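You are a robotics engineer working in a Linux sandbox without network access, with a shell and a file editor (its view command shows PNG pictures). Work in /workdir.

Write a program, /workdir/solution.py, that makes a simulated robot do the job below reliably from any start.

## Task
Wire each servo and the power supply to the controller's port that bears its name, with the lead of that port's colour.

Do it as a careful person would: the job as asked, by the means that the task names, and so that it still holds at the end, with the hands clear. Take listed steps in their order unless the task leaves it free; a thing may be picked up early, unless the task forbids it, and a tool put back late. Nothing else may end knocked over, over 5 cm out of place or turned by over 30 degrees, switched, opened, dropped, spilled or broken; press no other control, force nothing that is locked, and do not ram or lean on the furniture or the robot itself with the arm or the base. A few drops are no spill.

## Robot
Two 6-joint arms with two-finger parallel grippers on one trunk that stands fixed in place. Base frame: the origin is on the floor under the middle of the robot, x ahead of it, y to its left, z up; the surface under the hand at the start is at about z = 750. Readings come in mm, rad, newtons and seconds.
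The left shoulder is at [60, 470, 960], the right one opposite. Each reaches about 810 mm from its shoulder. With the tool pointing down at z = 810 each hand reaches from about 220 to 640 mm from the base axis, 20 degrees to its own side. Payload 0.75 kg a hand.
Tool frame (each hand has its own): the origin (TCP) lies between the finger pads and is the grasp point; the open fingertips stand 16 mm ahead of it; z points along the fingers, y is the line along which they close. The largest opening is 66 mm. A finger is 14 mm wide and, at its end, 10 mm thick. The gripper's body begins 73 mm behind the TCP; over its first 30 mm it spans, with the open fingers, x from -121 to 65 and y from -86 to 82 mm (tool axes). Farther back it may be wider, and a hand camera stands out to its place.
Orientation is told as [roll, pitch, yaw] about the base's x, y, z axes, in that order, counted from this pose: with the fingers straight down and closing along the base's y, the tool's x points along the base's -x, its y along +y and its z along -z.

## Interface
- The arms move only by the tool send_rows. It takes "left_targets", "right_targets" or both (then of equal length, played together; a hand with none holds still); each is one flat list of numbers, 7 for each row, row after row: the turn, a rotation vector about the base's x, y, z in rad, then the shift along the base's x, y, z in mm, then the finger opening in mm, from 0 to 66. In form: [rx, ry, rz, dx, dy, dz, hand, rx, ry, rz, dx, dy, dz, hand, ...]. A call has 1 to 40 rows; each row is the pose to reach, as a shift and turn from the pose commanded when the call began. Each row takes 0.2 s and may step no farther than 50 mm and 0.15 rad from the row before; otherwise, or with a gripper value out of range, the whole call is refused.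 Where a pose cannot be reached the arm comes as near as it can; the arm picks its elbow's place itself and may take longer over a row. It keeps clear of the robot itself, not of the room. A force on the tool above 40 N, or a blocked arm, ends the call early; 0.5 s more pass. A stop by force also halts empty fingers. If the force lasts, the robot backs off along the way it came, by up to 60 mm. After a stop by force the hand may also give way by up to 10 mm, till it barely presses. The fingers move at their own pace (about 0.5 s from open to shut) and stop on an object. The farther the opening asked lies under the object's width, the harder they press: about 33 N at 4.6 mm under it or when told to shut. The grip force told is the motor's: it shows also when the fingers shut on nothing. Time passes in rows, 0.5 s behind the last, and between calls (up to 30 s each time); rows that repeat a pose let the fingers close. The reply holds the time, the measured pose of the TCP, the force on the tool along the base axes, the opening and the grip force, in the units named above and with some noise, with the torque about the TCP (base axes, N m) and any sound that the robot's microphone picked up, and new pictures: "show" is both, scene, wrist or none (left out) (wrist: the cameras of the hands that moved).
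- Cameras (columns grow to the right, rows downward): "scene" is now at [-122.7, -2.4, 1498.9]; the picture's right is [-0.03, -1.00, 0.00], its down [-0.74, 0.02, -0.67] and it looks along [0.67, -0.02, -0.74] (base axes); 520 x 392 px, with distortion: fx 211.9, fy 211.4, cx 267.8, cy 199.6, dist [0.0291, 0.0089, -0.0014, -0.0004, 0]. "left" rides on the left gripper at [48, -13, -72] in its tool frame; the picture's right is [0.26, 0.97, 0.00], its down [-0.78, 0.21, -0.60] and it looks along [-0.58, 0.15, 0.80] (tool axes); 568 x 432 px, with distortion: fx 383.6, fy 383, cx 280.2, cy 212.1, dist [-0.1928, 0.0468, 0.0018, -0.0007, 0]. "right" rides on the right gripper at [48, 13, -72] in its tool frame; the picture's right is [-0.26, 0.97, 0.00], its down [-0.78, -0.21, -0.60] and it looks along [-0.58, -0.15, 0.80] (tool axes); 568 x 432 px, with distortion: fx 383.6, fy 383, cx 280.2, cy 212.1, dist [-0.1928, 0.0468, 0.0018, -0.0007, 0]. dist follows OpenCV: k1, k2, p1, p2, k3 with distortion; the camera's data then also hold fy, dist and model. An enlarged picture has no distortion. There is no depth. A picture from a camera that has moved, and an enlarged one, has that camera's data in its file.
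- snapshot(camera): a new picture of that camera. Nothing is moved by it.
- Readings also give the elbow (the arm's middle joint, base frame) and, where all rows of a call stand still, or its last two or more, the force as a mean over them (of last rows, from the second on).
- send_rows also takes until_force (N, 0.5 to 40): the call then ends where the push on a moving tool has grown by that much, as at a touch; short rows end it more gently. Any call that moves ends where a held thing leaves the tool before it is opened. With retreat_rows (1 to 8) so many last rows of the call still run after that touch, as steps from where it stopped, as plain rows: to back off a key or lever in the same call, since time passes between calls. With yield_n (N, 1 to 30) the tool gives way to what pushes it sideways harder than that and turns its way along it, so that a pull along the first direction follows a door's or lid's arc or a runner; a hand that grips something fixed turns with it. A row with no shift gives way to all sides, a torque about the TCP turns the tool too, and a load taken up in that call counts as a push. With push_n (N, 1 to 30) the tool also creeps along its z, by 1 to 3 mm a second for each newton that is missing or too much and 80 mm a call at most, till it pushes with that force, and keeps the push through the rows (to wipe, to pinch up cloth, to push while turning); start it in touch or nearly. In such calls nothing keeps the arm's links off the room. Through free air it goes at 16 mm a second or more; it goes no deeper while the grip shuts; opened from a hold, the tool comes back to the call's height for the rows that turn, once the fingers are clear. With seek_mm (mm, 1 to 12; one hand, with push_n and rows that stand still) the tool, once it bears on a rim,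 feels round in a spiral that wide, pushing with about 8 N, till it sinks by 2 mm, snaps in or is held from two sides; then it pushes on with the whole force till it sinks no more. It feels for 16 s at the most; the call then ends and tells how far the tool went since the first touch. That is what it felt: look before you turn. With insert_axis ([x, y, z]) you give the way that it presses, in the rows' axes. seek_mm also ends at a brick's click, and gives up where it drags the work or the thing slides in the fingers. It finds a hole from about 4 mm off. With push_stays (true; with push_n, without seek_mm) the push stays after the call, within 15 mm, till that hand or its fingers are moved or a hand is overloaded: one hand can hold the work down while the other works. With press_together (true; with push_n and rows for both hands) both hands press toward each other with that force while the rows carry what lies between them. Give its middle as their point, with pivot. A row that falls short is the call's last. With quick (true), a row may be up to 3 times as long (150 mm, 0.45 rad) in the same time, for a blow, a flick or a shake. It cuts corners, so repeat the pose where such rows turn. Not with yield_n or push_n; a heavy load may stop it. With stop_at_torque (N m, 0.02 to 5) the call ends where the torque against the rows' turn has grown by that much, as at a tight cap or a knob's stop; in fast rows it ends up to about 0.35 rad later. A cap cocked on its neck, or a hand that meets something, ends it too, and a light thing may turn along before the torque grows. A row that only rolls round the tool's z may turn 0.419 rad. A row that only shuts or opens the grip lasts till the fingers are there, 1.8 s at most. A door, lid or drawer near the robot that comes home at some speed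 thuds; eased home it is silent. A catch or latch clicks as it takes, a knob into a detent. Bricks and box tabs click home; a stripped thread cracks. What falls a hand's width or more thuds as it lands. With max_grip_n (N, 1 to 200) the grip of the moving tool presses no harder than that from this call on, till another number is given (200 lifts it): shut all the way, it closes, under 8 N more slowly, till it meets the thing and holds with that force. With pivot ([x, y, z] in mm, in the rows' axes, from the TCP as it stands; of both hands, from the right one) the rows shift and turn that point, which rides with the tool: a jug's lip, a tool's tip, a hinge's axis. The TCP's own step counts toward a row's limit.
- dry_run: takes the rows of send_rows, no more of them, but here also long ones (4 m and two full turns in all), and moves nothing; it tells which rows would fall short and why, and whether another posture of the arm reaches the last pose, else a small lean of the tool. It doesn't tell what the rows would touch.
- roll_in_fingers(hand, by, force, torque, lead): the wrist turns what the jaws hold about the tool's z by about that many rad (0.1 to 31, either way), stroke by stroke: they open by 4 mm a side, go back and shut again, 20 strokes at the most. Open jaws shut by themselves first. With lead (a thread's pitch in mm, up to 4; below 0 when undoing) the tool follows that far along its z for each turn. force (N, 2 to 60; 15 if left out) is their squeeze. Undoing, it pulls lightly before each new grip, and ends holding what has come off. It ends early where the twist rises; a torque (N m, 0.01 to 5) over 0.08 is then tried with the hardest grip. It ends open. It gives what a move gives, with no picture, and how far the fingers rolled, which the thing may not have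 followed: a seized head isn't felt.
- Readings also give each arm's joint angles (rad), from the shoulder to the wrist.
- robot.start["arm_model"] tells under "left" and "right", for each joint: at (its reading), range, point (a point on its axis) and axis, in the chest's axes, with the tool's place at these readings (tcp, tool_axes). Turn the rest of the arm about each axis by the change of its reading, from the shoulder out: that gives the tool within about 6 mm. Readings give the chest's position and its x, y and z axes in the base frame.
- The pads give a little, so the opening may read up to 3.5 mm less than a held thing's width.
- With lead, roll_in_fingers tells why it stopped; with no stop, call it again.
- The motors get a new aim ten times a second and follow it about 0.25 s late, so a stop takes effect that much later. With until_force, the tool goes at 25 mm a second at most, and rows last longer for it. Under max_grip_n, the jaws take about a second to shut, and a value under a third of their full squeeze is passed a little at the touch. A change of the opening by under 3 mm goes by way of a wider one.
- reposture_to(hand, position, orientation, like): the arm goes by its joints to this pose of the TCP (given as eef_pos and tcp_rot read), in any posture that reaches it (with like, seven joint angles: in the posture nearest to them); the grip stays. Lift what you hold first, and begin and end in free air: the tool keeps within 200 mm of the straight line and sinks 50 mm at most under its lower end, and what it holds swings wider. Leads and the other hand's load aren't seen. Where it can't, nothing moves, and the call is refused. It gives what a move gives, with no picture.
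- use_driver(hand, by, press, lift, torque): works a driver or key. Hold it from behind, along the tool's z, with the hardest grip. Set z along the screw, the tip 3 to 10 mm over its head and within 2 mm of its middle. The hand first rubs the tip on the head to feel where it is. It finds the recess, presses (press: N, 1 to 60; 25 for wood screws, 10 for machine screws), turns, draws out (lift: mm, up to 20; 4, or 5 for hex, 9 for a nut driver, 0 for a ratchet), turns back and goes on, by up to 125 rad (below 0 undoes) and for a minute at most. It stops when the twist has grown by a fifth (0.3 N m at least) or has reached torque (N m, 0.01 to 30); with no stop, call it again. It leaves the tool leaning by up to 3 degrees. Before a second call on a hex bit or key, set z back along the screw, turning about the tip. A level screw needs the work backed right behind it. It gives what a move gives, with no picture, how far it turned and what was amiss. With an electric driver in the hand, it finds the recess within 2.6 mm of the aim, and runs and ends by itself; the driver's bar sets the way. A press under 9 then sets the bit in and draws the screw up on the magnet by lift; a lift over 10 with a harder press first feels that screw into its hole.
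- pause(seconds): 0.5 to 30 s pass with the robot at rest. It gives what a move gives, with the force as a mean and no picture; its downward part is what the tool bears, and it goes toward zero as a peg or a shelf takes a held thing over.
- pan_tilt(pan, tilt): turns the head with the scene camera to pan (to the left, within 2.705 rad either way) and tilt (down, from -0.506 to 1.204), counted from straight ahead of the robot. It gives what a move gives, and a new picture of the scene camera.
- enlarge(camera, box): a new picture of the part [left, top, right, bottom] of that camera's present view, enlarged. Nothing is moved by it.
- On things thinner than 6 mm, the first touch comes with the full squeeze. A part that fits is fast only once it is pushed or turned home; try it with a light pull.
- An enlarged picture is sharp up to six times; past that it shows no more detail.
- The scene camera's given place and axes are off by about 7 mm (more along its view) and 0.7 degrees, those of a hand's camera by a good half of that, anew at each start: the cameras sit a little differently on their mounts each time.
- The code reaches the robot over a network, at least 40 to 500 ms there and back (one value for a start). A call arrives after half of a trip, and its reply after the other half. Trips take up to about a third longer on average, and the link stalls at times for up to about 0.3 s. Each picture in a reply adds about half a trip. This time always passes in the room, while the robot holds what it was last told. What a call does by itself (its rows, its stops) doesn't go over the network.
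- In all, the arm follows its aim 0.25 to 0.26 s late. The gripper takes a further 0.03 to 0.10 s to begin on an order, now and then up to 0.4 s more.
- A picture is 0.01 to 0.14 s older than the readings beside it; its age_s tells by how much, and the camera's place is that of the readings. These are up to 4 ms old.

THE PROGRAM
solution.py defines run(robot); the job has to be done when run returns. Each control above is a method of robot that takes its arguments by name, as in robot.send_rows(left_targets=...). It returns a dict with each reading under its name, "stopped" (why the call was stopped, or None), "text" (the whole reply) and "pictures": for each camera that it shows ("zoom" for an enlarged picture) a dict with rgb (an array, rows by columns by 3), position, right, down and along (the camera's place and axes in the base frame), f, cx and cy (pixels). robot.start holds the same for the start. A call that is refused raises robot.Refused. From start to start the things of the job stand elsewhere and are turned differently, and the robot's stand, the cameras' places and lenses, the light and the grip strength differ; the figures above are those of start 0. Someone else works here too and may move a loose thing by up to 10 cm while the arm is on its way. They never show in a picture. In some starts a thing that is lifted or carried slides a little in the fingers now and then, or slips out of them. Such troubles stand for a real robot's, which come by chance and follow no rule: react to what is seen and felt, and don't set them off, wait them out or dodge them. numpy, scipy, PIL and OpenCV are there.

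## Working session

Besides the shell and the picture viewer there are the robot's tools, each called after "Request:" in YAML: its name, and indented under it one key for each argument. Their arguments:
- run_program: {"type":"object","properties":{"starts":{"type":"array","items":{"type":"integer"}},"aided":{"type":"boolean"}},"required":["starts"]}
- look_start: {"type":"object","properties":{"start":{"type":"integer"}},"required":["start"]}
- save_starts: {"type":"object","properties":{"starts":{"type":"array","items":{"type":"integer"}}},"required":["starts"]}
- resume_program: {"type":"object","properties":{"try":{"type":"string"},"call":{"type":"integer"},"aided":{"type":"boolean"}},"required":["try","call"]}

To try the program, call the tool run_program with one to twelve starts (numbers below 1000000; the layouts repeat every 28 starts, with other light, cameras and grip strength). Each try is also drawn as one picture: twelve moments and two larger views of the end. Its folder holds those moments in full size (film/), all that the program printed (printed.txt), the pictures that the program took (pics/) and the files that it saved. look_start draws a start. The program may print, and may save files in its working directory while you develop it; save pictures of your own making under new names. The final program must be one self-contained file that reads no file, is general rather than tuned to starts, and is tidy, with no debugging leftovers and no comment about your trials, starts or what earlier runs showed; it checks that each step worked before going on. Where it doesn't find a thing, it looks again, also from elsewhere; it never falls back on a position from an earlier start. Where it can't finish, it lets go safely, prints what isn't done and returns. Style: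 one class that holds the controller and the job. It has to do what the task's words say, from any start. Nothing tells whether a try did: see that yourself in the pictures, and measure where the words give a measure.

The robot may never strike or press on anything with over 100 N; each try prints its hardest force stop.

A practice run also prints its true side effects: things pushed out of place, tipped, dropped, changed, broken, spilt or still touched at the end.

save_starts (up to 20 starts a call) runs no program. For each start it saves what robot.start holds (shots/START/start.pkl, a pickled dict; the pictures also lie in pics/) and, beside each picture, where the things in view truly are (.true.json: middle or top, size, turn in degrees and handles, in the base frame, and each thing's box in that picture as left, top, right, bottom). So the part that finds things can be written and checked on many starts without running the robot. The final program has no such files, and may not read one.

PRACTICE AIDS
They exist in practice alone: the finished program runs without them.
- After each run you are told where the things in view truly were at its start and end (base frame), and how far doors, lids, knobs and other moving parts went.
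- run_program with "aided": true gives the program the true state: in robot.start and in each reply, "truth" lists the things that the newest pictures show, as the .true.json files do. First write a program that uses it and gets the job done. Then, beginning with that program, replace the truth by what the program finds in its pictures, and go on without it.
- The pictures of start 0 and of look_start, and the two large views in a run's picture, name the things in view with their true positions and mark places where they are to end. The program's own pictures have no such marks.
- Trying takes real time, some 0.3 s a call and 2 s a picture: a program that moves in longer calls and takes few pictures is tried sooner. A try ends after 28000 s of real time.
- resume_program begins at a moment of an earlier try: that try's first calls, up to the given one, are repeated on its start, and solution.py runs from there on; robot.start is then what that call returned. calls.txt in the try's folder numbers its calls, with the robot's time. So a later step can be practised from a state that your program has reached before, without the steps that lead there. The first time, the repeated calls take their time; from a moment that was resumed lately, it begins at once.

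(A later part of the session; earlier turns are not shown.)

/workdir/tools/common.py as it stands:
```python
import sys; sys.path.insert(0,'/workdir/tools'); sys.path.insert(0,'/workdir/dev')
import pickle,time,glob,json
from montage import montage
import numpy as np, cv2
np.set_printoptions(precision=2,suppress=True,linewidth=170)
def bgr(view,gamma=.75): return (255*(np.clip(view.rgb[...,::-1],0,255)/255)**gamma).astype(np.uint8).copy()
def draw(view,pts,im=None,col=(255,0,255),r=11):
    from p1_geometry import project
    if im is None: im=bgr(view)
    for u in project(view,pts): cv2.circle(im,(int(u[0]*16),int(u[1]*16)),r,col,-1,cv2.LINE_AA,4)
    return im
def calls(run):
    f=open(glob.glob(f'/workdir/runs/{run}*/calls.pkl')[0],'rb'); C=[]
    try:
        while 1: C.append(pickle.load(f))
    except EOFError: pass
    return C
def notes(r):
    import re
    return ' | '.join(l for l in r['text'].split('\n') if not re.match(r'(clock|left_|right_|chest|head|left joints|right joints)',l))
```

```bash
cd /workdir; sed -n 1,370p dev/p4_job.py
```

```text
from p3_arm import *  # dev
from devlog import log, show, show_cloud, Recorder, notes, K, angles  # dev


class Trouble(Exception):
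    """A step did not work."""


class Wiring:
    """Controls the robot and does the job."""

    def __init__(self, robot):
        self.robot, self.reply = robot, robot.start
        self.scene, self.rail, self.head = make_view(robot.start["pictures"]["scene"]), np.eye(4), np.eye(4)
        self.sockets, self.loose, self.tried = [], [], []
        self.shadows, self.leads, self.berths, self.arms = {}, {}, {}, {}
        for hand, side in HANDS.items():
            camera = inverse(self.reading(hand)) @ make_view(robot.start["pictures"][hand]).pose
            shoulder = np.add(robot.start["arm_model"][hand]["point"][1], robot.start["chest position"])
            self.arms[hand] = Record(shoulder=shoulder, mount=pose(camera[:3, :3], CAMERA_MOUNT * (1, side, 1)),
                                     lessons=[], opening=66.0, held=None)

    # Where the hands are.

    def reading(self, hand):
        rotation = Rotation.from_euler("xyz", self.reply[hand + "_tcp_rot"]).as_matrix() @ TOOL_DOWN
        return inverse(self.rail) @ pose(rotation, self.reply[hand + "_eef_pos"])

    def width(self, hand):
        return self.reply[hand + "_grip_width"]

    def force(self, hand):
        return self.reply[hand + "_wrist_force"] @ self.rail[:3, :3]

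    def shoulder(self, hand):
        return carry(inverse(self.rail), self.arms[hand].shoulder)

    def error(self, hand, reading):
        return expected_error(posture_of(self.shoulder(hand), reading), self.arms[hand].lessons)

    def tool(self, hand):
        """The tool's true pose, as far as it is known."""
        return nudged(self.reading(hand), self.error(hand, self.reading(hand))[0])

    def way_to(self, hand, target):
        """The twist of the readings that brings the tool to a true pose."""
        reading = target
        for _ in range(2):
            reading = nudged(target, -self.error(hand, reading)[0])
        return twist_between(self.reading(hand), reading)

    def as_read(self, hand, tool):
        """Roughly what a hand reads at a true pose."""
        lessons = self.arms[hand].lessons
        return nudged(tool, -lessons[0].error) if lessons else tool

    def strain(self, hand, *tools):
        return max(strain(self.shoulder(hand), self.as_read(hand, tool)) for tool in tools)

    # Moving.

    def rows(self, hand, twists):
        rows = np.array(twists) @ np.kron(np.eye(2), self.rail[:3, :3].T)
        return {hand + "_targets": np.c_[rows, np.full(len(rows), self.arms[hand].opening)].ravel().tolist()}

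    def can_pass(self, hand, tools):
        """Whether the robot's own check lets a hand pass through these poses."""
        text = self.robot.dry_run(**self.rows(hand, [self.way_to(hand, tool) for tool in tools]))["text"]
        if "fall short" in text: log("   dry:", text[:200])  # dev
        return "fall short: row" not in text

    def send(self, hand, twists, **options):
        arm = self.arms[hand]
        self.reply = self.robot.send_rows(**self.rows(hand, twists), **options)
        if notes(self.reply): log("   NOTE:", notes(self.reply)[:220], self.reply[hand + "_wrist_force"])  # dev
        if arm.held and self.width(hand) < 9:
            arm.held = None
            raise Trouble("a plug slipped out of the fingers")

    def shift(self, hand, twist):
        distance = np.linalg.norm(twist[3:])
        count = int(max(np.linalg.norm(twist[:3]) / 0.082, distance / 27, 2 * distance ** (1 / 3))) + 1
        self.send(hand, easing(count) * twist)

    def go(self, hand, target, within=8.0):
        """Go straight to a pose, then make up for what the soft joints fall short, without pressing on anything."""
        self.shift(hand, self.way_to(hand, target))
        made_up = np.zeros(6)
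        for attempt in range(6):
            miss, force = self.way_to(hand, target), self.force(hand)
            if force[2] > TOUCH_FORCE and -6 < miss[5] < 0:
                miss[5] = max(0, force[2] - TOUCH_FORCE - 3) / 2
            made_up += miss
            if (np.abs(miss / spread(within + 1, within)).max() < 1 or np.abs(made_up / spread(12, 8 + 4 * within)).max() > 1
                    or force @ miss[3:] < -2 * TOUCH_FORCE * np.linalg.norm(miss[3:])):
                break
            self.shift(hand, miss)
        miss = self.way_to(hand, target)
        log("   go", hand, target[:3, 3], "n", attempt, "miss", miss * K, "F", self.reply[hand + "_wrist_force"])  # dev
        if np.abs(miss / spread(within + 4, within + 5)).max() > 1:
            raise Trouble("the hand did not get where it was sent")

    def run_up(self, hand, target, way, within):
        """Reach a pose by the same run-up again and again, so that the joints' friction is the same each time."""
        back = np.r_[0, 0, 0, -way]
        for gain in (1, 1, 0.7, 0.5, 0.5, 0.5, 0.5, 0.5):
            miss = gain * self.way_to(hand, target)
            self.send(hand, np.r_[easing(4) * (miss + back), miss + (1 - easing(10)) * back])
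            miss = self.way_to(hand, target)
            miss[3:] -= 0.5 * (miss[3:] @ unit(way)) * unit(way)
            if (np.abs(miss / spread(within + 0.5, within)).max() < 1 or np.abs(miss / spread(12, 20)).max() > 1
                    or self.force(hand) @ unit(way) < -2 * TOUCH_FORCE):
                break
        log("   run_up", hand, target[:3, 3], "gain", gain, "miss", self.way_to(hand, target) * K, "F", self.reply[hand + "_wrist_force"])  # dev
        if np.abs(miss / spread(within + 3, within + 3)).max() > 1:
            raise Trouble("the hand did not get where it was sent")

    def grip(self, hand, opening):
        self.arms[hand].opening = opening
        self.send(hand, np.zeros((3, 6)))

    def rise(self, hand):
        if self.tool(hand)[2, 3] < SAFE_Z - 15:
            self.shift(hand, np.r_[0, 0, 0, -10, 0, SAFE_Z - self.tool(hand)[2, 3]])

    def rest(self, hand):
        """Take a hand out of the head's sight."""
        self.rise(hand)
        self.shift(hand, twist_between(self.reading(hand), inverse(self.rail) @ pose(TOOL_DOWN, RESTS[hand])))

    # Looking with the head.

    def zoom(self, low, high):
        """An enlarged view from the head of a box in the rail's frame."""
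        to_rail = inverse(self.rail) @ self.head
        pixels = project(seen_from(self.scene, to_rail @ self.scene.pose), box_corners(low, high))
        size = np.array(self.scene.rgb.shape[1::-1])
        half = size * min(0.5, (np.ptp(pixels, axis=0) / size).max() / 2)
        middle = np.clip((pixels.min(0) + pixels.max(0)) / 2, half, size - half)
        box = np.r_[middle - half, middle + half].round().astype(int).tolist()
        view = make_view(self.robot.enlarge(camera="scene", box=box)["pictures"]["zoom"])
        return seen_from(view, to_rail @ view.pose)

    def find_rail(self):
        """Find the rail, the ports, and the device that bears each port's name."""
        for side in (0, 1, -1):
            self.reply = self.robot.pan_tilt(pan=0.35 * side, tilt=0.92)
            self.scene, self.rail = make_view(self.reply["pictures"]["scene"]), np.eye(4)
            rail, ports = find_controller([self.zoom((350, 200 * side - 300, TABLE_Z), (650, 200 * side + 300, TABLE_Z + TOP_Z))])
            if rail is None:
                continue
            self.rail = rail
            views = [self.zoom((-20, y - 150, 0), (40, y + 150, TOP_Z)) for y in (0, -260, 260)]
            found = fit(views[:1], rail_outline(ports), np.eye(4), spread((0.7, 0.7, 3), 8), 3.5)
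            devices = find_devices([seen_from(view, inverse(found.pose) @ view.pose) for view in views], ports)
            log("rail", rail[:3, 3], found.pose[:3, 3], found.count, found.share, [(d.colour, round(float(d.y), 1), d.pale) for d in devices])  # dev
            if found.share > 0.6 and devices:
                seen = rail @ fit(views, rail_outline(ports + devices), found.pose, spread(0.5, 3), 1.5).pose
                self.rail = pose(turn(heading(seen) * Z), (*seen[:2, 3], TABLE_Z))
                self.head, self.sockets = self.rail @ inverse(seen), ports + devices
                return
        raise Trouble("the controller and the named devices were not found")

    def survey(self):
        """See which sockets are taken, where the loose plugs are and how the leads lie."""
        views = [self.zoom((-250, y - 170, 0), (15, y + 170, 55)) for y in range(-250, 900, 270)]
        for socket in self.sockets:
            socket.short = shortfall(best_view(views, socket_pose(socket)[:3, 3]), socket)
            socket.taken = socket.short is not None
        self.list_loose(views)
        if len(self.loose) < sum(not socket.taken for socket in self.sockets):
            views += [self.zoom((-330, y - 190, 0), (70, y + 190, 0)) for y in (-400, 0, 440)]
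            self.list_loose(views)
        self.eye, self.shadows = views[0].pose[:3, 3], find_leads(views)
        self.raise_leads()
        self.list_hidden()
        show("survey", Record(rgb=mosaic(views, grid(TABLE_XS[:40:-1], TABLE_YS[:80:-1], origin=3 * Z))))  # dev

    def list_loose(self, views):
        self.loose = []
        for plug in find_plugs(views, HUES, TABLE_XS, TABLE_YS):
            mates = self.plugs_of(plug.colour)
            if len(mates) < len(self.sockets_of(plug.colour, taken=False)) and self.is_loose(plug, mates):
                found = track_plug(plug.view, plug.colour, plug.pose, spread((3, 3, 6), (3, 3, 1)), (0, 90))
                if found.share > (0.9 if on_its_side(found.pose) else 0.6):
                    plug.pose = found.pose
                self.loose.append(Record(colour=plug.colour, pose=plug.pose, seen=True))
                log("  plug", plug.colour, plug.pose[:3, 3], angles(plug.pose), round(plug.score, 2), round(found.share, 2))  # dev

    def is_loose(self, plug, mates):
        """Whether a patch of colour is a loose plug, and not a port's label, a plug in a socket or its own mate."""
        eye, place = plug.view.pose[:3, 3], plug.pose[:3, 3]
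        x, y, _ = eye + (place - eye) * (SOCKET_Z - eye[2]) / (place[2] - eye[2])
        seated = [np.hypot(x - SEATED_X, y - socket.y) for socket in self.sockets_of(plug.colour, taken=True)]
        others = seated + [np.linalg.norm(mate.pose[:3, 3] - place) for mate in mates]
        return (plug.score > 2.0 and all(22 < distance < CABLE_LENGTH + 90 for distance in others)
                and not (place[0] > 25 and abs(y) < 2.2 * PORT_PITCH))

    def list_hidden(self):
        """Take a plug that is not seen to be where its cable goes out of sight."""
        for colour in HUES:
            ends = [plug.pose for plug in self.plugs_of(colour)]
            ends += [socket_pose(socket) for socket in self.sockets_of(colour, taken=True)]
            if len(ends) == 1 and (pieces := cable_pieces(ends[0], self.leads[colour], int(CABLE_LENGTH / 10))):
                place = pieces[-1] @ pose(turn(np.pi * Z), (-BODY[0] - SLEEVE, 0, 0))
                self.loose.append(Record(colour=colour, pose=place, seen=False))
                log("  plug hidden", colour, place[:3, 3], angles(place), len(pieces))  # dev

    def raise_leads(self, second=None):
        self.leads = {colour: raise_lead(self.eye, flat, colour, self.sockets, second) for colour, flat in self.shadows.items()}

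    def plugs_of(self, colour):
        """The loose plugs of a lead, from right to left."""
        return sorted((plug for plug in self.loose if plug.colour == colour), key=lambda plug: plug.pose[1, 3])

    def sockets_of(self, colour, taken):
        """The taken or the free sockets of a lead, from right to left."""
        return sorted((socket for socket in self.sockets if socket.colour == colour and socket.taken == taken),
                      key=lambda socket: socket.y)

    # Looking with the hands.

    def look(self, hand):
        self.reply = self.robot.pause(seconds=0.5)
        view = make_view(self.robot.snapshot(camera=hand)["pictures"][hand])
        view.tool, view.opening = self.tool(hand), self.width(hand)
        view.pose = view.tool @ self.arms[hand].mount
        view.fingers = [carry(view.tool, solid) for solid in finger_solids(view.opening + 1, 0.8)]
        return view

    def learn(self, hand, view, sockets, solids=()):
        """Measure the hand's true pose against the labels and sockets in a view."""
        reading, tcp = self.reading(hand), view.tool[:3, 3]
        sigma = np.clip(1.3 * self.error(hand, reading)[1], spread(0.5, 1.5), spread(3, (12, 12, 6)))
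        outline_of = rail_outline(sockets, [*view.fingers, *solids], tcp)
        found = track(view, outline_of, pose(None, tcp), sigma, 2.5, tries=3)
        true = inverse(found.pose @ pose(None, -tcp)) @ view.tool
        good = found.count > 15 and found.share > 0.6 and np.abs(twist_between(view.tool, true) / sigma).max() < 4
        log("  learn", hand, found.count, round(found.share, 2), twist_between(view.tool, true) * K, "sd", sigma * K, good)  # dev
        show("learn", view, carry(found.pose, outline_of(view, found.pose)[:, :3]))  # dev
        if good:
            noise = 4 * np.linalg.inv(found.information + np.diag(spread(20, 50) ** -2.0)) + np.diag(spread(0.1, 0.25) ** 2)
            self.arms[hand].lessons.append(Record(**vars(posture_of(self.shoulder(hand), reading)),
                                                  error=twist_between(reading, true), noise=noise))
        return good

    def calibrate(self, hand):
        """Find where the hand's camera sits from the fingers' outline, and the arm's error from the rail."""
        arm, side = self.arms[hand], HANDS[hand]
        stands = [pose(TOOL_DOWN, (-105, side * y, SAFE_Z - 20)) for y in np.arange(100, 440, 20)]
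        for stand in [stand for stand in stands if self.strain(hand, stand) < 0.3][::3]:
            self.go(hand, stand)
            views = []
            for opening in (36, 66):
                self.grip(hand, opening)
                views.append(seen_from(self.look(hand), arm.mount))
            guess = search(views[0], finger_outline(views[0].opening), np.eye(4), spread(0.3, 4), 2.0)
            found = fit(views, lambda view, _: finger_outline(view.opening), np.eye(4), spread(0.3, 4), 1.5, guess)
            log("fingers", hand, (inverse(found.pose) @ arm.mount)[:3, 3], found.count, found.share)  # dev
            show("fingers", views[0], carry(found.pose, finger_outline(views[0].opening)[:, :3]))  # dev
            if found.share > 0.6:
                arm.mount = inverse(found.pose) @ arm.mount
                if self.sight(hand, stand[1, 3] - side * 60, 0):
                    for y, yaw in ((130, -60), (240, 0), (200, 60)):
                        self.sight(hand, side * y, side * yaw)
                    return
        raise Trouble(f"the {hand} hand's camera could not be calibrated")

    def sight(self, hand, y, yaw):
        """Look at the rail from about this place and yaw, to learn the arm's error there."""
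        stands = [(pose(turn(np.radians(yaw) * Z), (-70 - abs(yaw) / 3, y + offset, SAFE_Z - 28)) @ gripping(pitch), offset, pitch)
                  for offset, pitch in product(range(-160, 161, 20), (24, 17, 10))]
        stand = min(stands, key=lambda s: 5 * max(0.5, self.strain(hand, s[0])) + abs(s[1]) / 100 - s[2] / 15)[0]
        self.go(hand, stand)
        return self.learn(hand, self.look(hand), self.sockets)

    def see_plug(self, view, plug):
        """Correct a plug's pose from a hand's view; false if no such plug is near its place."""
        xs, ys = (np.arange(middle - 45, middle + 45) for middle in plug.pose[:2, 3])
        best = Record(share=0.62)
        for guess in [plug.pose] + [other.pose for other in find_plugs([view], [plug.colour], xs, ys)[:1]]:
            found = track_plug(view, plug.colour, guess, spread(7, 4), ROLLS, view.fingers)
            log("  see", plug.colour, found.pose[:3, 3], angles(found.pose), found.count, round(found.share, 2))  # dev
            show("see", view, carry(found.pose, body_outline(plug.colour, view.fingers)(view, found.pose)[:, :3]))  # dev
            if found.share > best.share:
                best, plug.pose, plug.seen = found, found.pose, True
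            if best.share > 0.8:
                break
        return best.share > 0.62

    def see_held(self, hand):
        """Measure how the plug sits in the fingers."""
        held, view = self.arms[hand].held, self.look(hand)
        own, fingers = seen_from(view, self.arms[hand].mount), finger_solids(view.opening + 1, 0.8)
        for guess, sigma, rolls, share in ((squared(held.pose), spread((1.5, 3, 1.5), (1.5, 0.08, 1.5)), (0,), 0.8),
                                           (squared(held.pose), spread((2, 9, 2), (5, 0.08, 5)), (0, 90), 0.8),
                                           (held.pose, spread(8, (4, 0.4, 4)), ROLLS, 0.7)):
            found = track_plug(own, held.colour, guess, sigma, rolls, fingers)
            log("  held", found.pose[:3, 3], angles(TOOL_DOWN @ found.pose[:3, :3]), found.count, round(found.share, 2), "at", (view.tool @ found.pose)[:3, 3], "w", view.opening)  # dev
            show("held", own, carry(found.pose, body_outline(held.colour, fingers)(own, found.pose)[:, :3]))  # dev
            if found.share > share:
                held.pose = found.pose
                break
        return view

    # Handling a plug.

    def hover(self, step):
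        """Bring the hand to where it can come straight down for a step."""
        hand, hover = step.hand, drawn_back(tool_for(step.place, step.grip), HOVER)
        if np.abs(twist_between(self.tool(hand), hover) / spread(12, 14)).max() > 1:
            self.rise(hand)
            self.arms[hand].opening = step.grip.opening
            self.go(hand, shifted(hover, (SAFE_Z - hover[2, 3]) * Z), 20)
        self.arms[hand].opening = step.grip.opening
        self.go(hand, hover, 4)

    def pick(self, step):
        """Come down on a plug, looking at it on the way, and shut the fingers on it."""
        hand, plug, tool = step.hand, step.plug, tool_for(step.place, step.grip)
        self.run_up(hand, drawn_back(tool, 15), 22 * tool[:3, 2], 1.5)
        before = plug.pose
        if self.see_plug(self.look(hand), plug):
            correction = twist_between(upright(before, 0), upright(plug.pose, 0))
            if np.abs(correction / spread(15, 8)).max() > 1:
                raise Trouble(f"the {plug.colour} plug has moved")
            tool = tool_for(nudged(step.place, correction), step.grip)
        self.go(hand, tool, 1.0)
        seat = inverse(self.tool(hand)) @ plug.pose
        self.grip(hand, 0)
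        log("  closed", self.width(hand), "before", seat[:3, 3], angles(TOOL_DOWN @ seat[:3, :3]))  # dev
        if not 9.5 < self.width(hand) < 17.5:
            raise Trouble(f"the fingers did not shut squarely on the {plug.colour} plug")
        self.arms[hand].held = Record(colour=plug.colour, pose=squared(seat), socket=plug.socket, berth=plug.berth)

    def lift(self, hand):
        """Lift the held plug backward, out from under any cable and away from the rail."""
        self.go(hand, drawn_back(self.tool(hand), 30))
        self.see_held(hand)

    def carry_over(self, hand, tool, height):
        """Take the held plug at a height to over a pose of the tool, turning it on the first part of the way."""
        held = self.arms[hand].held.pose
        start, end = self.tool(hand) @ held, tool @ held
        for place in (shifted(start, min(0, -75 - start[0, 3]) * X), shifted(end, (start[1, 3] - end[1, 3]) * 2 / 3 * Y), end):
            target = shifted(place, (height - place[2, 3]) * Z) @ inverse(held)
            if place is end or self.strain(hand, target) < 1:
                self.go(hand, target, 6 if place is end else 15)

    def holding_at(self, hand, socket, short):
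        """The tool's pose that puts the held plug so far short of being home."""
        held = self.arms[hand].held.pose
        home = rolled(socket_pose(socket), fitting_roll(held, socket)) @ inverse(held)
        others = [Record(**{**vars(other), "taken": other.taken and other is not socket}) for other in self.sockets]
        if abs(home[2, 1]) > 0.35 or clearance(home, 16, obstacles(others)) < 0.5 or self.strain(hand, home) > 1.25:
            raise Trouble(f"the {socket.colour} plug sits badly in the fingers")
        return shifted(home, -short * X)

    def check_aim(self, hand, socket):
        """Measure both the plug in the fingers and the hand before the socket; false if the socket is not seen."""
        view = self.see_held(hand)
        plug = carry(view.tool @ self.arms[hand].held.pose, box_corners(-BODY - 1, BODY + (NOSE + 1, 1, 1)))
        return self.learn(hand, view, [other for other in self.sockets if abs(other.y - socket.y) < 3.5 * PORT_PITCH], [plug])

    def insert(self, hand, socket):
        self.carry_over(hand, self.holding_at(hand, socket, 52), CARRY_Z)
        sighted = self.check_aim(hand, socket)
        for seek in (4, 4, 6):
            self.go(hand, self.holding_at(hand, socket, 34), 3)
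            for short, within in ((22, 2.5), (15, 1.5)):
```

```bash
cd /workdir; sed -n 371,700p dev/p4_job.py
```

```text
                self.run_up(hand, self.holding_at(hand, socket, short), 20 * X, within)
                sighted |= self.check_aim(hand, socket)
            if sighted:
                self.run_up(hand, shifted(self.holding_at(hand, socket, 11), (0, 0.4 * HANDS[hand], 0.5)), 22 * X, 0.7)
                if self.push_home(hand, 2, seek_mm=seek):
                    return
                self.shift(hand, np.r_[0, 0, 0, -26, 0, 0])
                self.see_held(hand)
        raise Trouble(f"the {socket.colour} plug did not go in")

    def push_home(self, hand, rows, **options):
        """Push the held plug in; it is home if it snapped or has gone all the way, and stays under a light pull."""
        held = self.arms[hand].held
        self.send(hand, np.zeros((rows, 6)), push_n=15 if options else 10, insert_axis=self.rail[:3, 0].tolist(), **options)
        snapped = "snap" in self.reply["text"]
        log("  pushed", (self.tool(hand) @ held.pose)[:3, 3], self.force(hand))  # dev
        if not snapped:
            self.send(hand, np.zeros((5, 6)), yield_n=2)
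            log("  relaxed", (self.tool(hand) @ held.pose)[:3, 3], self.force(hand))  # dev
        self.shift(hand, np.r_[0, 0, 0, -3, 0, 0])
        sounds = self.reply["text"]
        self.see_held(hand)
        short = SEATED_X - (self.tool(hand) @ held.pose)[0, 3]
        log("  pulled; short", short, self.reply[hand + "_wrist_force"])  # dev
        return "pop" not in sounds and (snapped or short < 1.5)

    def let_go(self, hand):
        """Open the fingers and draw them back, wider if they rub on what they held."""
        self.arms[hand].held = None
        start = self.tool(hand)
        for opening in (30, 38):
            self.grip(hand, max(opening, self.arms[hand].opening))
            self.shift(hand, self.way_to(hand, drawn_back(start, 22)))
            if np.linalg.norm(self.force(hand)) < 2 * TOUCH_FORCE:
                break
            self.shift(hand, self.way_to(hand, drawn_back(start, 4)))
        self.shift(hand, self.way_to(hand, drawn_back(start, 50)))

    def lay_down(self, hand):
        """Lay the held plug flat on an open part of the table; one that is on its side is turned over."""
        held = self.arms[hand].held
        spot = self.resting_place(hand, self.tool(hand) @ held.pose)
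        if not spot:
            raise Trouble(f"there is no place to lay the {held.colour} plug")
        tool = tool_for(spot.place, spot.grip)
        log("  lay down at", spot.place[:3, 3], angles(spot.place), "tool", tool[:3, 3], spot.cost)  # dev
        self.carry_over(hand, tool, CARRY_Z if any(socket.taken for socket in self.sockets) else CARRY_Z / 2)
        self.go(hand, shifted(tool, 15 * Z), 4)
        self.go(hand, tool, 2.0)
        if abs(tool[2, 1]) > 0.4:
            aside = -np.sign(tool[2, 1]) * unit(tool[:3, 1] * (1, 1, 0))
            show("tip", self.zoom(tool[:3, 3] - 60, tool[:3, 3] + 60)); show("tip", self.look(hand))  # dev
            self.arms[hand].opening, self.arms[hand].held = 22, None
            self.shift(hand, np.r_[0, 0, 0, 24 * aside + 3 * Z])
            show("tip", self.zoom(tool[:3, 3] - 60, tool[:3, 3] + 60)); show("tip", self.look(hand))  # dev
        self.let_go(hand)

    # The steps of the job.

    def connect(self, step):
        self.pick(step)
        self.lift(step.hand)
        self.insert(step.hand, step.plug.socket)
        self.let_go(step.hand)

    def reseat(self, step):
        """Push home again a plug that has been drawn partly out."""
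        self.pick(step)
        self.push_home(step.hand, 10)
        self.let_go(step.hand)

    def move_plug(self, step):
        self.pick(step)
        self.lift(step.hand)
        self.lay_down(step.hand)

    def drag_cable(self, step):
        """Draw a plug that cannot be gripped into the open by its cable."""
        hand, tool = step.hand, tool_for(step.place, step.grip)
        self.run_up(hand, drawn_back(tool, 14), 22 * tool[:3, 2], 1.5)
        self.go(hand, tool, 1.5)
        self.grip(hand, 0)
        if self.reply["stopped"]:
            self.grip(hand, 0)
        log("  pinched", self.width(hand))  # dev
        show("pinch", self.look(hand))  # dev
        if not 0.8 < self.width(hand) < 4.5:
            raise Trouble(f"the fingers did not shut on the {step.plug.colour} cable alone")
        self.go(hand, drawn_back(tool, 10), 5)
        self.go(hand, shifted(tool, step.way + 9 * Z), 6)
        self.go(hand, shifted(tool, step.way + 3 * Z), 3)
        self.let_go(hand)

    # Planning.

    def in_the_way(self, plug, own_cable=True):
        """The points of the leads, less a plug itself and, if so asked, the low part of its own cable."""
        own = self.leads[plug.colour]
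        own = own[(np.linalg.norm(own[:, :2] - plug.pose[:2, 3], axis=1) > (36 if own_cable else 190))
                  | (own[:, 2] > plug.pose[2, 3] + 22)]
        return np.vstack([own] + [self.leads[colour] for colour in HUES if colour != plug.colour])

    def cheapest(self, steps, points, sockets):
        """The step that costs least once reach, room, crowding and earlier failures are counted."""
        steps, checked, boxes = sorted(steps, key=lambda step: -step.cost), [], obstacles(sockets)
        while steps or checked:
            checked.sort(key=lambda step: -step.cost)
            if checked and (not steps or checked[-1].cost <= steps[-1].cost):
                step = checked.pop()
                tool = tool_for(step.place, step.grip)
                if self.can_pass(step.hand, [drawn_back(tool, 110), shifted(tool, (-3, 0, -3))]):
                    return step
                checked = [other for other in checked if other.hand != step.hand
                           or np.abs(twist_between(tool, tool_for(other.place, other.grip)) / spread(4, 6)).max() > 1]
                continue
            step = steps.pop()
            tool = tool_for(step.place, step.grip)
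            effort = self.strain(step.hand, tool, drawn_back(tool, HOVER))
            room = clearance(tool, step.grip.opening, boxes) if effort < 1 else 0
            if room > 3 and (overhang := self.overhang(tool, step.grip.opening)) < 15:
                step.cost += effort + max(0, 8 - room) / 6 + max(0, overhang + 10) / 8 + crowding(tool, step.grip, points)
                step.cost += sum(1.0 + 2.0 * (old.grip is step.grip) for old in self.tried
                                 if old.action == step.action and np.linalg.norm(old.place[:3, 3] - step.place[:3, 3]) < 15)
                checked.append(step)
        return None

    def overhang(self, tool, opening):
        """How far the low parts of the hand reach toward the robot's own base."""
        points = carry(self.rail @ tool, hand_points(round(opening)))
        return BASE_FRONT - points[points[:, 2] < BASE_TOP, 0].min(initial=1000)

    def insertions(self, socket, sockets):
        """The hands and grips with which a plug can be put into a socket, each with its cost."""
        boxes, costs = obstacles(sockets), {}
        for hand, grip in product(HANDS, grips(PLUG_PITCHES)):
            key = hand, grip.settled.tobytes()
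            if key not in costs:
                home = socket_pose(socket) @ grip.settled
                effort, room = self.strain(hand, home), clearance(home, 28, boxes)
                costs[key] = effort + max(0, 6 - room) / 6 if effort < 1 and room > 3 else None
            if costs[key] is not None:
                yield hand, grip, costs[key] + grip.cost

    def remoteness(self, held, lie, spots, insertions):
        """How far a plug that lies at each spot is from its berth, or from the reach of a hand that can connect it."""
        if held.berth is not None:
            return np.abs(spots - held.berth[:3, 3]) @ (1 / 10, 1 / 60, 0) + 2 * abs(heading(lie) - heading(held.berth))
        costs = [cost + 2 * np.maximum(0, stretch(self.shoulder(hand) - spots, self.as_read(hand, upright(lie) @ grip.pose)))
                 for hand, grip, cost in insertions if grip.cost < 0.8]
        return np.min(costs or 0, axis=0) + max(0, abs(heading(lie)) - 1)

    def resting_place(self, hand, plug):
        """Where and how to lay a held plug down: in its berth if it has one, else where it can be connected from."""
        held = self.arms[hand].held
        points = self.in_the_way(Record(colour=held.colour, pose=self.tried[-1].plug.pose), own_cable=False)
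        spots = grid(np.arange(-175.0, -65, 15), np.arange(TABLE_RIGHT + 60, TABLE_YS[-1] - 40, 15)).reshape(-1, 3)
        costs = exposure(spots, points) + np.linalg.norm(spots - plug[:3, 3], axis=1) / 200
        for socket in self.sockets_of(held.colour, taken=True):
            costs += np.maximum(0, np.linalg.norm(spots - (-60, socket.y, 0), axis=1) - 0.8 * CABLE_LENGTH) / 10
        grip, roll = Record(pose=inverse(held.pose), floor=0.5, opening=18), roll_in_fingers(held.pose)
        leans = [0.0] if held.socket.round else [flat - roll for flat in (-np.pi, 0, np.pi) if abs(flat - roll) < 1.9]
        turns = sum(old.plug.colour == held.colour for old in self.tried)
        steps, insertions = [], list(self.insertions(held.socket, self.sockets))
        for lean, swing in product(leans, np.radians(np.arange(-90, 91, 15))):
            lie = rolled(pose(turn((heading(plug) + swing) * Z), (BODY[1] + 0.5) * Z), roll + np.clip(lean, -MOST_LEAN, MOST_LEAN))
            extra = abs(swing) / 2 + swing ** 2 / 2 + 1.5 * (len(leans) > 1 and (lean > 0) == turns % 2)
            steps += [Record(action=None, hand=hand, grip=grip, place=shifted(lie, spot), cost=cost + extra)
                      for spot, cost in zip(spots, costs + self.remoteness(held, lie, spots, insertions))]
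        return self.cheapest(steps, points, self.sockets)

    def drag_for(self, plug, cost):
        """The best piece of a plug's cable to pinch, and the way to draw it."""
        points, steps = self.in_the_way(plug, own_cable=False), []
        pieces = cable_pieces(plug.pose, self.leads[plug.colour], 20)
        for k, piece in enumerate(piece for piece in pieces if piece[0, 3] > TABLE_FRONT and piece[1, 3] > TABLE_RIGHT):
            ways, costs = pulls(plug.pose, piece, points)
            for socket in self.sockets_of(plug.colour, taken=True):
                costs += np.maximum(0, np.linalg.norm(piece[:3, 3] + ways - (-60, socket.y, 0), axis=1) + 10 * k - 0.8 * CABLE_LENGTH) / 10
            steps += [Record(action=self.drag_cable, hand=hand, grip=grip, place=piece, ways=ways, costs=costs,
                             cost=cost + grip.cost + abs(k - 1) / 8 + costs.min()) for hand, grip in product(HANDS, pinches())]
        step = self.cheapest(steps, points, self.sockets)
        end = step and self.cheapest([Record(action=None, hand=step.hand, grip=step.grip, place=shifted(step.place, way + 9 * Z),
                                             cost=cost, way=way) for way, cost in zip(step.ways, step.costs)], points, self.sockets)
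        if end:
            step.way, step.cost = end.way, step.cost + (end.cost - step.costs.min()) / 2
            return step
        return None

    def step_for(self, plug):
        """Connect a plug that has no berth if it can be gripped well; else move it, or else drag it by its cable."""
        sockets = [Record(**{**vars(other), "taken": other.taken and other is not plug.socket}) for other in self.sockets]
        tilt = np.linalg.norm(twist_between(upright(plug.pose, 0), upright(plug.pose))[:3])
        places = [(upright(plug.pose, share), 5 * tilt * (1 - share)) for share in ((1, 0.5, 0) if tilt else (0,))]
        points, steps = self.in_the_way(plug), []
        if plug.berth is None and plug.seen and (plug.socket.round or not on_its_side(plug.pose)):
            action = self.reseat if plug.socket.taken else self.connect
            steps.append(self.cheapest([Record(action=action, hand=hand, grip=grip, place=place, cost=cost + extra)
                                        for hand, grip, cost in self.insertions(plug.socket, sockets) for place, extra in places],
                                       points, sockets))
        detour = 3 + sum(old.plug.socket is plug.socket and old.plug.berth is None and old.action != self.connect for old in self.tried)
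        goal = socket_pose(plug.socket) if plug.berth is None else plug.berth
        if not plug.socket.taken and all(not step or step.cost > detour for step in steps):
            if plug.seen:
                steps.append(self.cheapest([Record(action=self.move_plug, hand=hand, grip=grip, place=place,
                                                   cost=detour + grip.cost + extra + min(1, self.strain(hand, goal @ grip.settled) / 2))
                                            for hand, grip, (place, extra) in product(HANDS, grips(MOVE_PITCHES), places)], points, sockets))
            if all(not step or step.cost > detour + 2 for step in steps):
                steps.append(self.drag_for(plug, detour + 0.5))
        best = min(filter(None, steps), key=lambda step: step.cost, default=None)
        if best:
            best.plug, best.failed = plug, False
            log("   option", best.action.__name__, plug.colour, plug.pose[:2, 3], best.hand, best.grip.par, best.cost)  # dev
        return best

    def order(self):
        """The leads that are still to be wired, from right to left, each with the place of its right socket."""
        starts = {socket.colour: socket.y for socket in sorted(self.sockets, key=lambda socket: -socket.y)}
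        return sorted((y, colour) for colour, y in starts.items() if self.sockets_of(colour, taken=False))

    def assign_berths(self):
        """Give each lead but the first a lane on the left in which it waits, clear of the lead before it."""
        order = self.order()
        ends = [(self.plugs_of(colour)[-1].pose[0, 3] if self.plugs_of(colour) else 0, colour, before)
                for (before, _), (_, colour) in zip(order, order[1:])]
        for lane, (_, colour, before) in zip(LANES, sorted(ends)):
            self.berths[colour] = pose(turn(np.pi / 2 * Z), (lane, before + TRAIL + LEAD_LENGTH + 100, BODY[2]))

    def agenda(self):
        """Groups of plugs to see to, the most urgent first: those that have come loose, then lead after lead
        the left plugs of the later leads that lie in its way, its right plug and its left plug."""
        yield [Record(colour=socket.colour, pose=socket_pose(socket, socket.short), seen=True, socket=socket, berth=None)
               for socket in self.sockets if socket.taken and socket.short > (2.5 if self.loose else 1.0)
               and sum(old.action == self.reseat and old.plug.socket is socket for old in self.tried) < 3]
        order = sorted(self.order(), key=lambda lead: sum(old.failed and old.plug.colour == lead[1] for old in self.tried) // 6)
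        for rank, (y, colour) in enumerate(order):
            later = [self.plugs_of(other) for _, other in order[rank + 1:] if other in self.berths
                     and sum(old.plug.colour == other and old.plug.berth is not None for old in self.tried) < 5]
            yield [Record(**vars(plugs[1]), socket=self.sockets_of(plugs[1].colour, taken=False)[1], berth=self.berths[plugs[1].colour])
                   for plugs in later if len(plugs) == 2 and plugs[0].pose[1, 3] < y + TRAIL - 30]
            for plug, socket in zip(self.plugs_of(colour), self.sockets_of(colour, taken=False)):
                yield [Record(**vars(plug), socket=socket, berth=None)]

    def next_step(self):
        for plugs in self.agenda():
            if step := min(filter(None, map(self.step_for, plugs)), key=lambda step: step.cost, default=None):
                return step
        return None

    # The job.

    def take_step(self, step):
        """Look at the place of a step from close by, plan it again with what is seen there, and do it."""
        self.tried.append(step)
        self.hover(step)
        for _ in range(2):
            view = self.look(step.hand)
            self.raise_leads(view)
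            show_cloud("cloud", view, self.leads)  # dev
            if not self.see_plug(view, step.plug) and step.action != self.drag_cable:
                raise Trouble(f"the {step.plug.colour} plug is not where it was")
            self.tried.pop()
            better = self.step_for(step.plug)
            self.tried.append(better or step)
            if not better:
                raise Trouble(f"the {step.plug.colour} plug cannot be reached")
            change = twist_between(*(tool_for(either.place, either.grip) for either in (step, better)))
            if better.hand != step.hand:
                self.rest(step.hand)
            settled, step = better.hand == step.hand and np.abs(change / spread(20, 20)).max() < 1, better
            self.hover(step)
            if settled:
                break
        log("DO", step.action.__name__, step.hand, step.plug.colour, step.place[:3, 3], "->", step.plug.socket.y, step.grip.par, step.cost, getattr(step, "way", ""))  # dev
        step.action(step)

    def recover(self, hand):
        """Put down what a hand holds, and get it clear."""
        try:
            if self.arms[hand].held and not self.arms[hand].held.socket.taken:
                tool = self.tool(hand)
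                self.go(hand, shifted(tool, (min(0, -60 - tool[0, 3]), 0, 0)), 12)
                self.lay_down(hand)
                return
        except (Trouble, self.robot.Refused) as trouble:
            log("TROUBLE in recover", trouble)  # dev
            print(trouble)
        self.let_go(hand)

    def work(self):
        for hand in HANDS:
            self.rest(hand)
        self.find_rail()
        for hand in HANDS:
            self.calibrate(hand)
            self.rest(hand)
        self.survey()
        self.assign_berths()
        while len(self.tried) < MOST_STEPS and (step := self.next_step()):
            log("STEP", step.action.__name__, step.hand, step.plug.colour, step.place[:3, 3], "->", step.plug.socket.y, step.grip.par, step.cost, getattr(step, "way", ""), "t", self.reply["clock"])  # dev
            try:
                self.take_step(step)
            except (Trouble, self.robot.Refused) as trouble:
                log("TROUBLE", trouble)  # dev
                print(f"{trouble}; looking again")
                self.tried[-1].failed = True
                self.recover(self.tried[-1].hand)
            self.rest(self.tried[-1].hand)
            self.survey()

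    def run(self):
        try:
            self.work()
        except (Trouble, self.robot.Refused) as trouble:
            print(trouble)
            for hand in HANDS:
                self.rest(hand)
        undone = [f"the {socket.colour} lead at its {'port' if socket.port else 'device'}"
                  for socket in self.sockets if not socket.taken or socket.short > 2.5]
        print("Not done: " + (", ".join(undone) or "all of the wiring") if undone or not self.sockets else "All leads are plugged in.")
        print("steps", len(self.tried), "failed", sum(s.failed for s in self.tried), "short:", [s.short and round(float(s.short), 1) for s in self.sockets])  # dev


def run(robot):
    robot = Recorder(robot)  # dev
    Wiring(robot).run()
```

```bash
cd /workdir; ls runs | tail -30; ls shots | head -50; ls tools; ls runs/018_4200 runs/018_4200/dbg | head -40
```

```text
014_start3
014_start4
015_start4
016_start3
016_start5
016_start7
017_start1248
017_start143
017_start1613
017_start1982
017_start2325
017_start2698
017_start288
017_start3064
017_start3430
017_start3803
017_start581
017_start877
018_start4200
018_start4201
018_start4203
018_start4205
018_start4208
018_start4209
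018_start4210
018_start4212
018_start4214
018_start4217
018_start4221
018_start4222
0
1
10
100
1001
11
12
13
14
15
16
17
18
19
2
20
21
22
23
24
25
26
27
28
29
3
30
31
4
5
56
57
6
7
8
9
__pycache__
ba.py
ba2.py
build.py
common.py
dbg.py
firsts.py
geo.py
montage.py
moves.py
order28.py
part.py
plan28.py
pushes.py
replay.py
sum.py
t1.py
t10.py
t11.py
t12.py
t13.py
t14.py
t15.py
t16.py
t17.py
t18.py
t19.py
t2.py
t20.py
t21.py
t22.py
t23.py
t24.py
t25.py
t3.py
t4.py
t5.py
t6.py
t7.py
t8.py
t9.pyls: cannot access 'runs/018_4200': No such file or directory
ls: cannot access 'runs/018_4200/dbg': No such file or directory
```

```bash
cd /workdir; cat tools/sum.py tools/dbg.py tools/firsts.py tools/replay.py tools/t24.py; df -h /workdir | tail -1
```

```text
"""sum.py run...: one line per step."""
import sys,glob,re
for run in sys.argv[1:]:
  for d in sorted(glob.glob(f'/workdir/runs/{run}*/')):
    try: L=open(d+'out.txt').read().splitlines()
    except OSError: continue
    print('==',d.split('/')[-2],' '.join(open(d+'printed.txt').read().strip().split('\n')[-2:])[-300:])
    cur=''
    for l in L:
        n=l[:l.find(']')+1]
        if 'STEP' in l:
            if cur: print(cur)
            m=re.match(r'(\[\d+\]) STEP (\w+) (\w+) (\w+) \[(.*?)\] -> (\S+) (\(.*?\)) (\S+) *(\[.*\])?',l)
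            p=[round(float(x)) for x in m[5].split()]
            cur=f"{m[1]} {m[2][:4]} {m[3][0].upper()} {m[4][0]}{p[0]},{p[1]}>{float(m[6]):.0f} {m[7].replace(' ','').replace(',False','').replace('True','hi')} {float(m[8]):.1f}{m[9] or ''}"
        elif '] DO ' in l:
            m=re.match(r'(\[\d+\]) DO (\w+) (\w+) (\w+) \[(.*?)\] -> (\S+) (\(.*?\)) (\S+) *(\[.*\])?',l)
            new=f"{m[2][:4]} {m[3][0].upper()}"; par=m[7].replace(' ','').replace(',False','').replace('True','hi')
            if new not in cur or par not in cur: cur+=f" => {new} {par} {float(m[8]):.1f}{m[9] or ''}"
        elif 'lay down' in l: cur+=' lay'+re.sub(r' +',' ',l[l.index('at [')+3:l.index(' tool')])
        elif 'plug hidden' in l: cur+=' HIDDEN '+l.split()[3]
        elif 'TROUBLE' in l: cur+=f" {n}!!{l.split('TROUBLE')[1]}"
        elif 'closed' in l and not 14<float(l.split()[2])<15.8: cur+=' w='+l.split()[2]
        elif 'pinched' in l: cur+=' w='+l.split()[2]
        elif 'NOTE' in l:
            if 'first touch' in l: cur+=' snap' if 'snap' in l else f' {n}NOSNAP'
            t=re.sub(r'the \w+ tool went since the first touch: \[.*?\]|heard: snap|stopped in row 2 \(\w+ hand\): it sank and bears again, or is held from two sides;|\[[^\]]*\]$|\|','',l.split('NOTE:')[1]).strip()
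            if t: cur+=f' {n}<{t[:70]}>'
        elif ' learn ' in l and l.endswith('False'): cur+=f' {n}nolearn'
        elif 'fingers' in l and float(l.split()[-1])<.75: cur+=f' {n}fingers{l.split()[-1]}'
    print(cur)
"""dbg.py run from to [cols scale] [tag]: montage of the debug pictures between two calls."""
from common import *
run,a,b=sys.argv[1],int(sys.argv[2]),int(sys.argv[3]); cols=int(sys.argv[4]) if len(sys.argv)>4 else 4; sc=float(sys.argv[5]) if len(sys.argv)>5 else .7
tags=sys.argv[6].split(',') if len(sys.argv)>6 else ['']
F=sorted(glob.glob(f'/workdir/runs/{run}*/dbg/*.jpg'),key=lambda f:(int(f.split('/')[-1].split('_')[0]),f))
F=[f for f in F if a<=int(f.split('/')[-1].split('_')[0])<=b and any(t in f for t in tags)]
print(len(F)); montage([cv2.imread(f) for f in F[:24]],'/workdir/view/m.png',cols,sc)
"""firsts.py run [index]: the index-th survey of each start of a run."""
from common import *
run=sys.argv[1]; k=int(sys.argv[2]) if len(sys.argv)>2 else 0
ims=[]
for d in sorted(glob.glob(f'/workdir/runs/{run}_*')):
    F=sorted(glob.glob(d+'/dbg/*survey.jpg'),key=lambda f:int(f.split('/')[-1].split('_')[0]))
    if not F: continue
    im=cv2.imread(F[min(k,len(F)-1)]); s=int(d.split('start')[1]); cv2.putText(im,f'{s} L{s%28}',(400,20),0,.7,(255,255,0),2); ims.append(im)
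montage(ims,'/workdir/view/m.png',int(sys.argv[3]) if len(sys.argv)>3 else 2,float(sys.argv[4]) if len(sys.argv)>4 else .7)
"""Helpers that rebuild a Wiring object at a survey of a recorded run."""
from common import *
import devlog
devlog.S['quiet']=True
LOG=[]
def _log(*a): LOG.append(' '.join(str(round(float(x),2) if isinstance(x,(float,np.floating)) else x) for x in a))
devlog.log=_log; devlog.show=lambda *a,**k:None; devlog.show_cloud=lambda *a,**k:None
from p4_job import *
class Tape:
    Refused=Exception
    def __init__(s,C): s.C=C; s.start=C[0][2]; s.i=0
    def nxt(s,kind):
        s.i+=1
        while s.C[s.i][0]!=kind: s.i+=1
        return s.C[s.i][2]
    def pan_tilt(s,**k): return s.nxt('pan_tilt')
    def enlarge(s,**k):
        if s.C[s.i+1:s.i+2] and s.C[s.i+1][0]=='enlarge': return s.nxt('enlarge')
        return s.C[s.i][2]
    def dry_run(s,**k): return dict(text='')
def load(run):
    C=calls(run); t=Tape(C); w=Wiring(t); w.find_rail()
    S=[i for i in range(t.i+1,len(C)) if C[i][0]=='enlarge' and C[i-1][0]!='enlarge']
    return C,t,w,S
def survey_at(C,t,w,i):
    t.i=i-1; w.reply=[c[2] for c in C[:i] if 'left_eef_pos' in c[2]][-1]; LOG.clear(); w.survey()
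"""Offline: the plan for each rail position with ideal wired loops."""
from replay import *
import copy
def mk(y,c,port,pale=False): return Record(y=y,colour=c,port=port,round=c=='red',pale=pale,taken=False,short=None)
def curve(a,b,L=425):
    ends=[carry(p,(-25,0,0))[:2] for p in (a,b)]; t=np.linspace(0,1,220)[:,None]
    for reach in range(5,340,3):
        c=ends[0],ends[0]-reach*a[:2,0],ends[1]-reach*b[:2,0],ends[1]
        P=sum(w*t**k*(1-t)**(3-k)*c[k] for k,w in enumerate((1,3,3,1)))
        if np.linalg.norm(np.diff(P,axis=0),axis=1).sum()>L: break
    z=np.full(len(P),2.25)
    for e,p in zip(ends,(a,b)):
        if p[2,3]>20:
            s=np.minimum(1,np.linalg.norm(P-e,axis=1)/165); z=np.maximum(z,46*(1-s*s*(3-2*s)))
    P=np.c_[P,z]; return np.vstack([P+(1,1,0),P-(1,1,0)])
st=pickle.load(open('/workdir/shots/0/start.pkl','rb'))
class R:
    start=st; Refused=Exception
    def dry_run(s,**k): return dict(text='')
def flat(x,y,h): return pose(turn(np.radians(h)*Z),(x,y,6.5))
for fx,fy in [(423,-40),(423,10),(423,60),(423,110),(473,-40),(473,10),(473,60),(473,110),(523,-90),(523,-40),(523,10),(523,60),(523,110)]:
    w=Wiring(R()); w.rail=pose(None,(fx,fy,750)); t0=time.time()
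    w.sockets=[mk(63,'green',1),mk(21,'red',1),mk(-21,'yellow',1),mk(-63,'blue',1),mk(275.6,'red',0,True),mk(165.6,'blue',0),mk(-175.2,'green',0),mk(-279.6,'yellow',0)]
    E={c:[flat(x,y,-90),flat(x,y+470,90)] for c,x,y in (('yellow',-120,-200),('green',-115,220),('blue',-160,325),('red',-70,420))}
    out=[]
    for n in range(16):
        w.leads={c:curve(*E[c]) for c in E}; w.loose=[Record(colour=c,pose=p,seen=True) for c in E for p in E[c] if p[2,3]<20]
        s=w.next_step()
        if not s: break
        w.tried.append(s); c=s.plug.colour; k=0 if E[c][0] is s.plug.pose else 1
        tag=f"{c[0]}{k}{s.hand[0].upper()}{s.grip.par[0]},{s.grip.par[2]}:{s.cost:.1f}"
        if s.action==w.connect:
            s.plug.socket.taken=True; s.plug.socket.short=0; E[c][k]=socket_pose(s.plug.socket)
            if k==0: E[c][1]=flat(-110,s.plug.socket.y+400,90)
        elif s.action==w.move_plug:
            w.arms[s.hand].held=Record(colour=c,pose=inverse(s.grip.settled),socket=s.plug.socket,berth=None)
            r=w.resting_place(s.hand,shifted(s.plug.pose,30*Z)); w.arms[s.hand].held=None
            hd=np.degrees(heading(r.place)); E[c][k]=flat(*r.place[:2,3],hd+0.3*(np.degrees(heading(s.plug.pose))-hd))
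            if k==0: E[c][1]=flat(-115,r.place[1,3]+450,90)
            tag+=f">({r.place[0,3]:.0f},{r.place[1,3]:.0f},{hd:.0f}°){r.cost:.1f}"
        else: out.append(tag+'DRAG'); break
        out.append(tag)
    print(fx,fy,*out,'%.0fs'%(time.time()-t0),flush=True)
/dev/vda        252G  4.8G   77G   6% /
```

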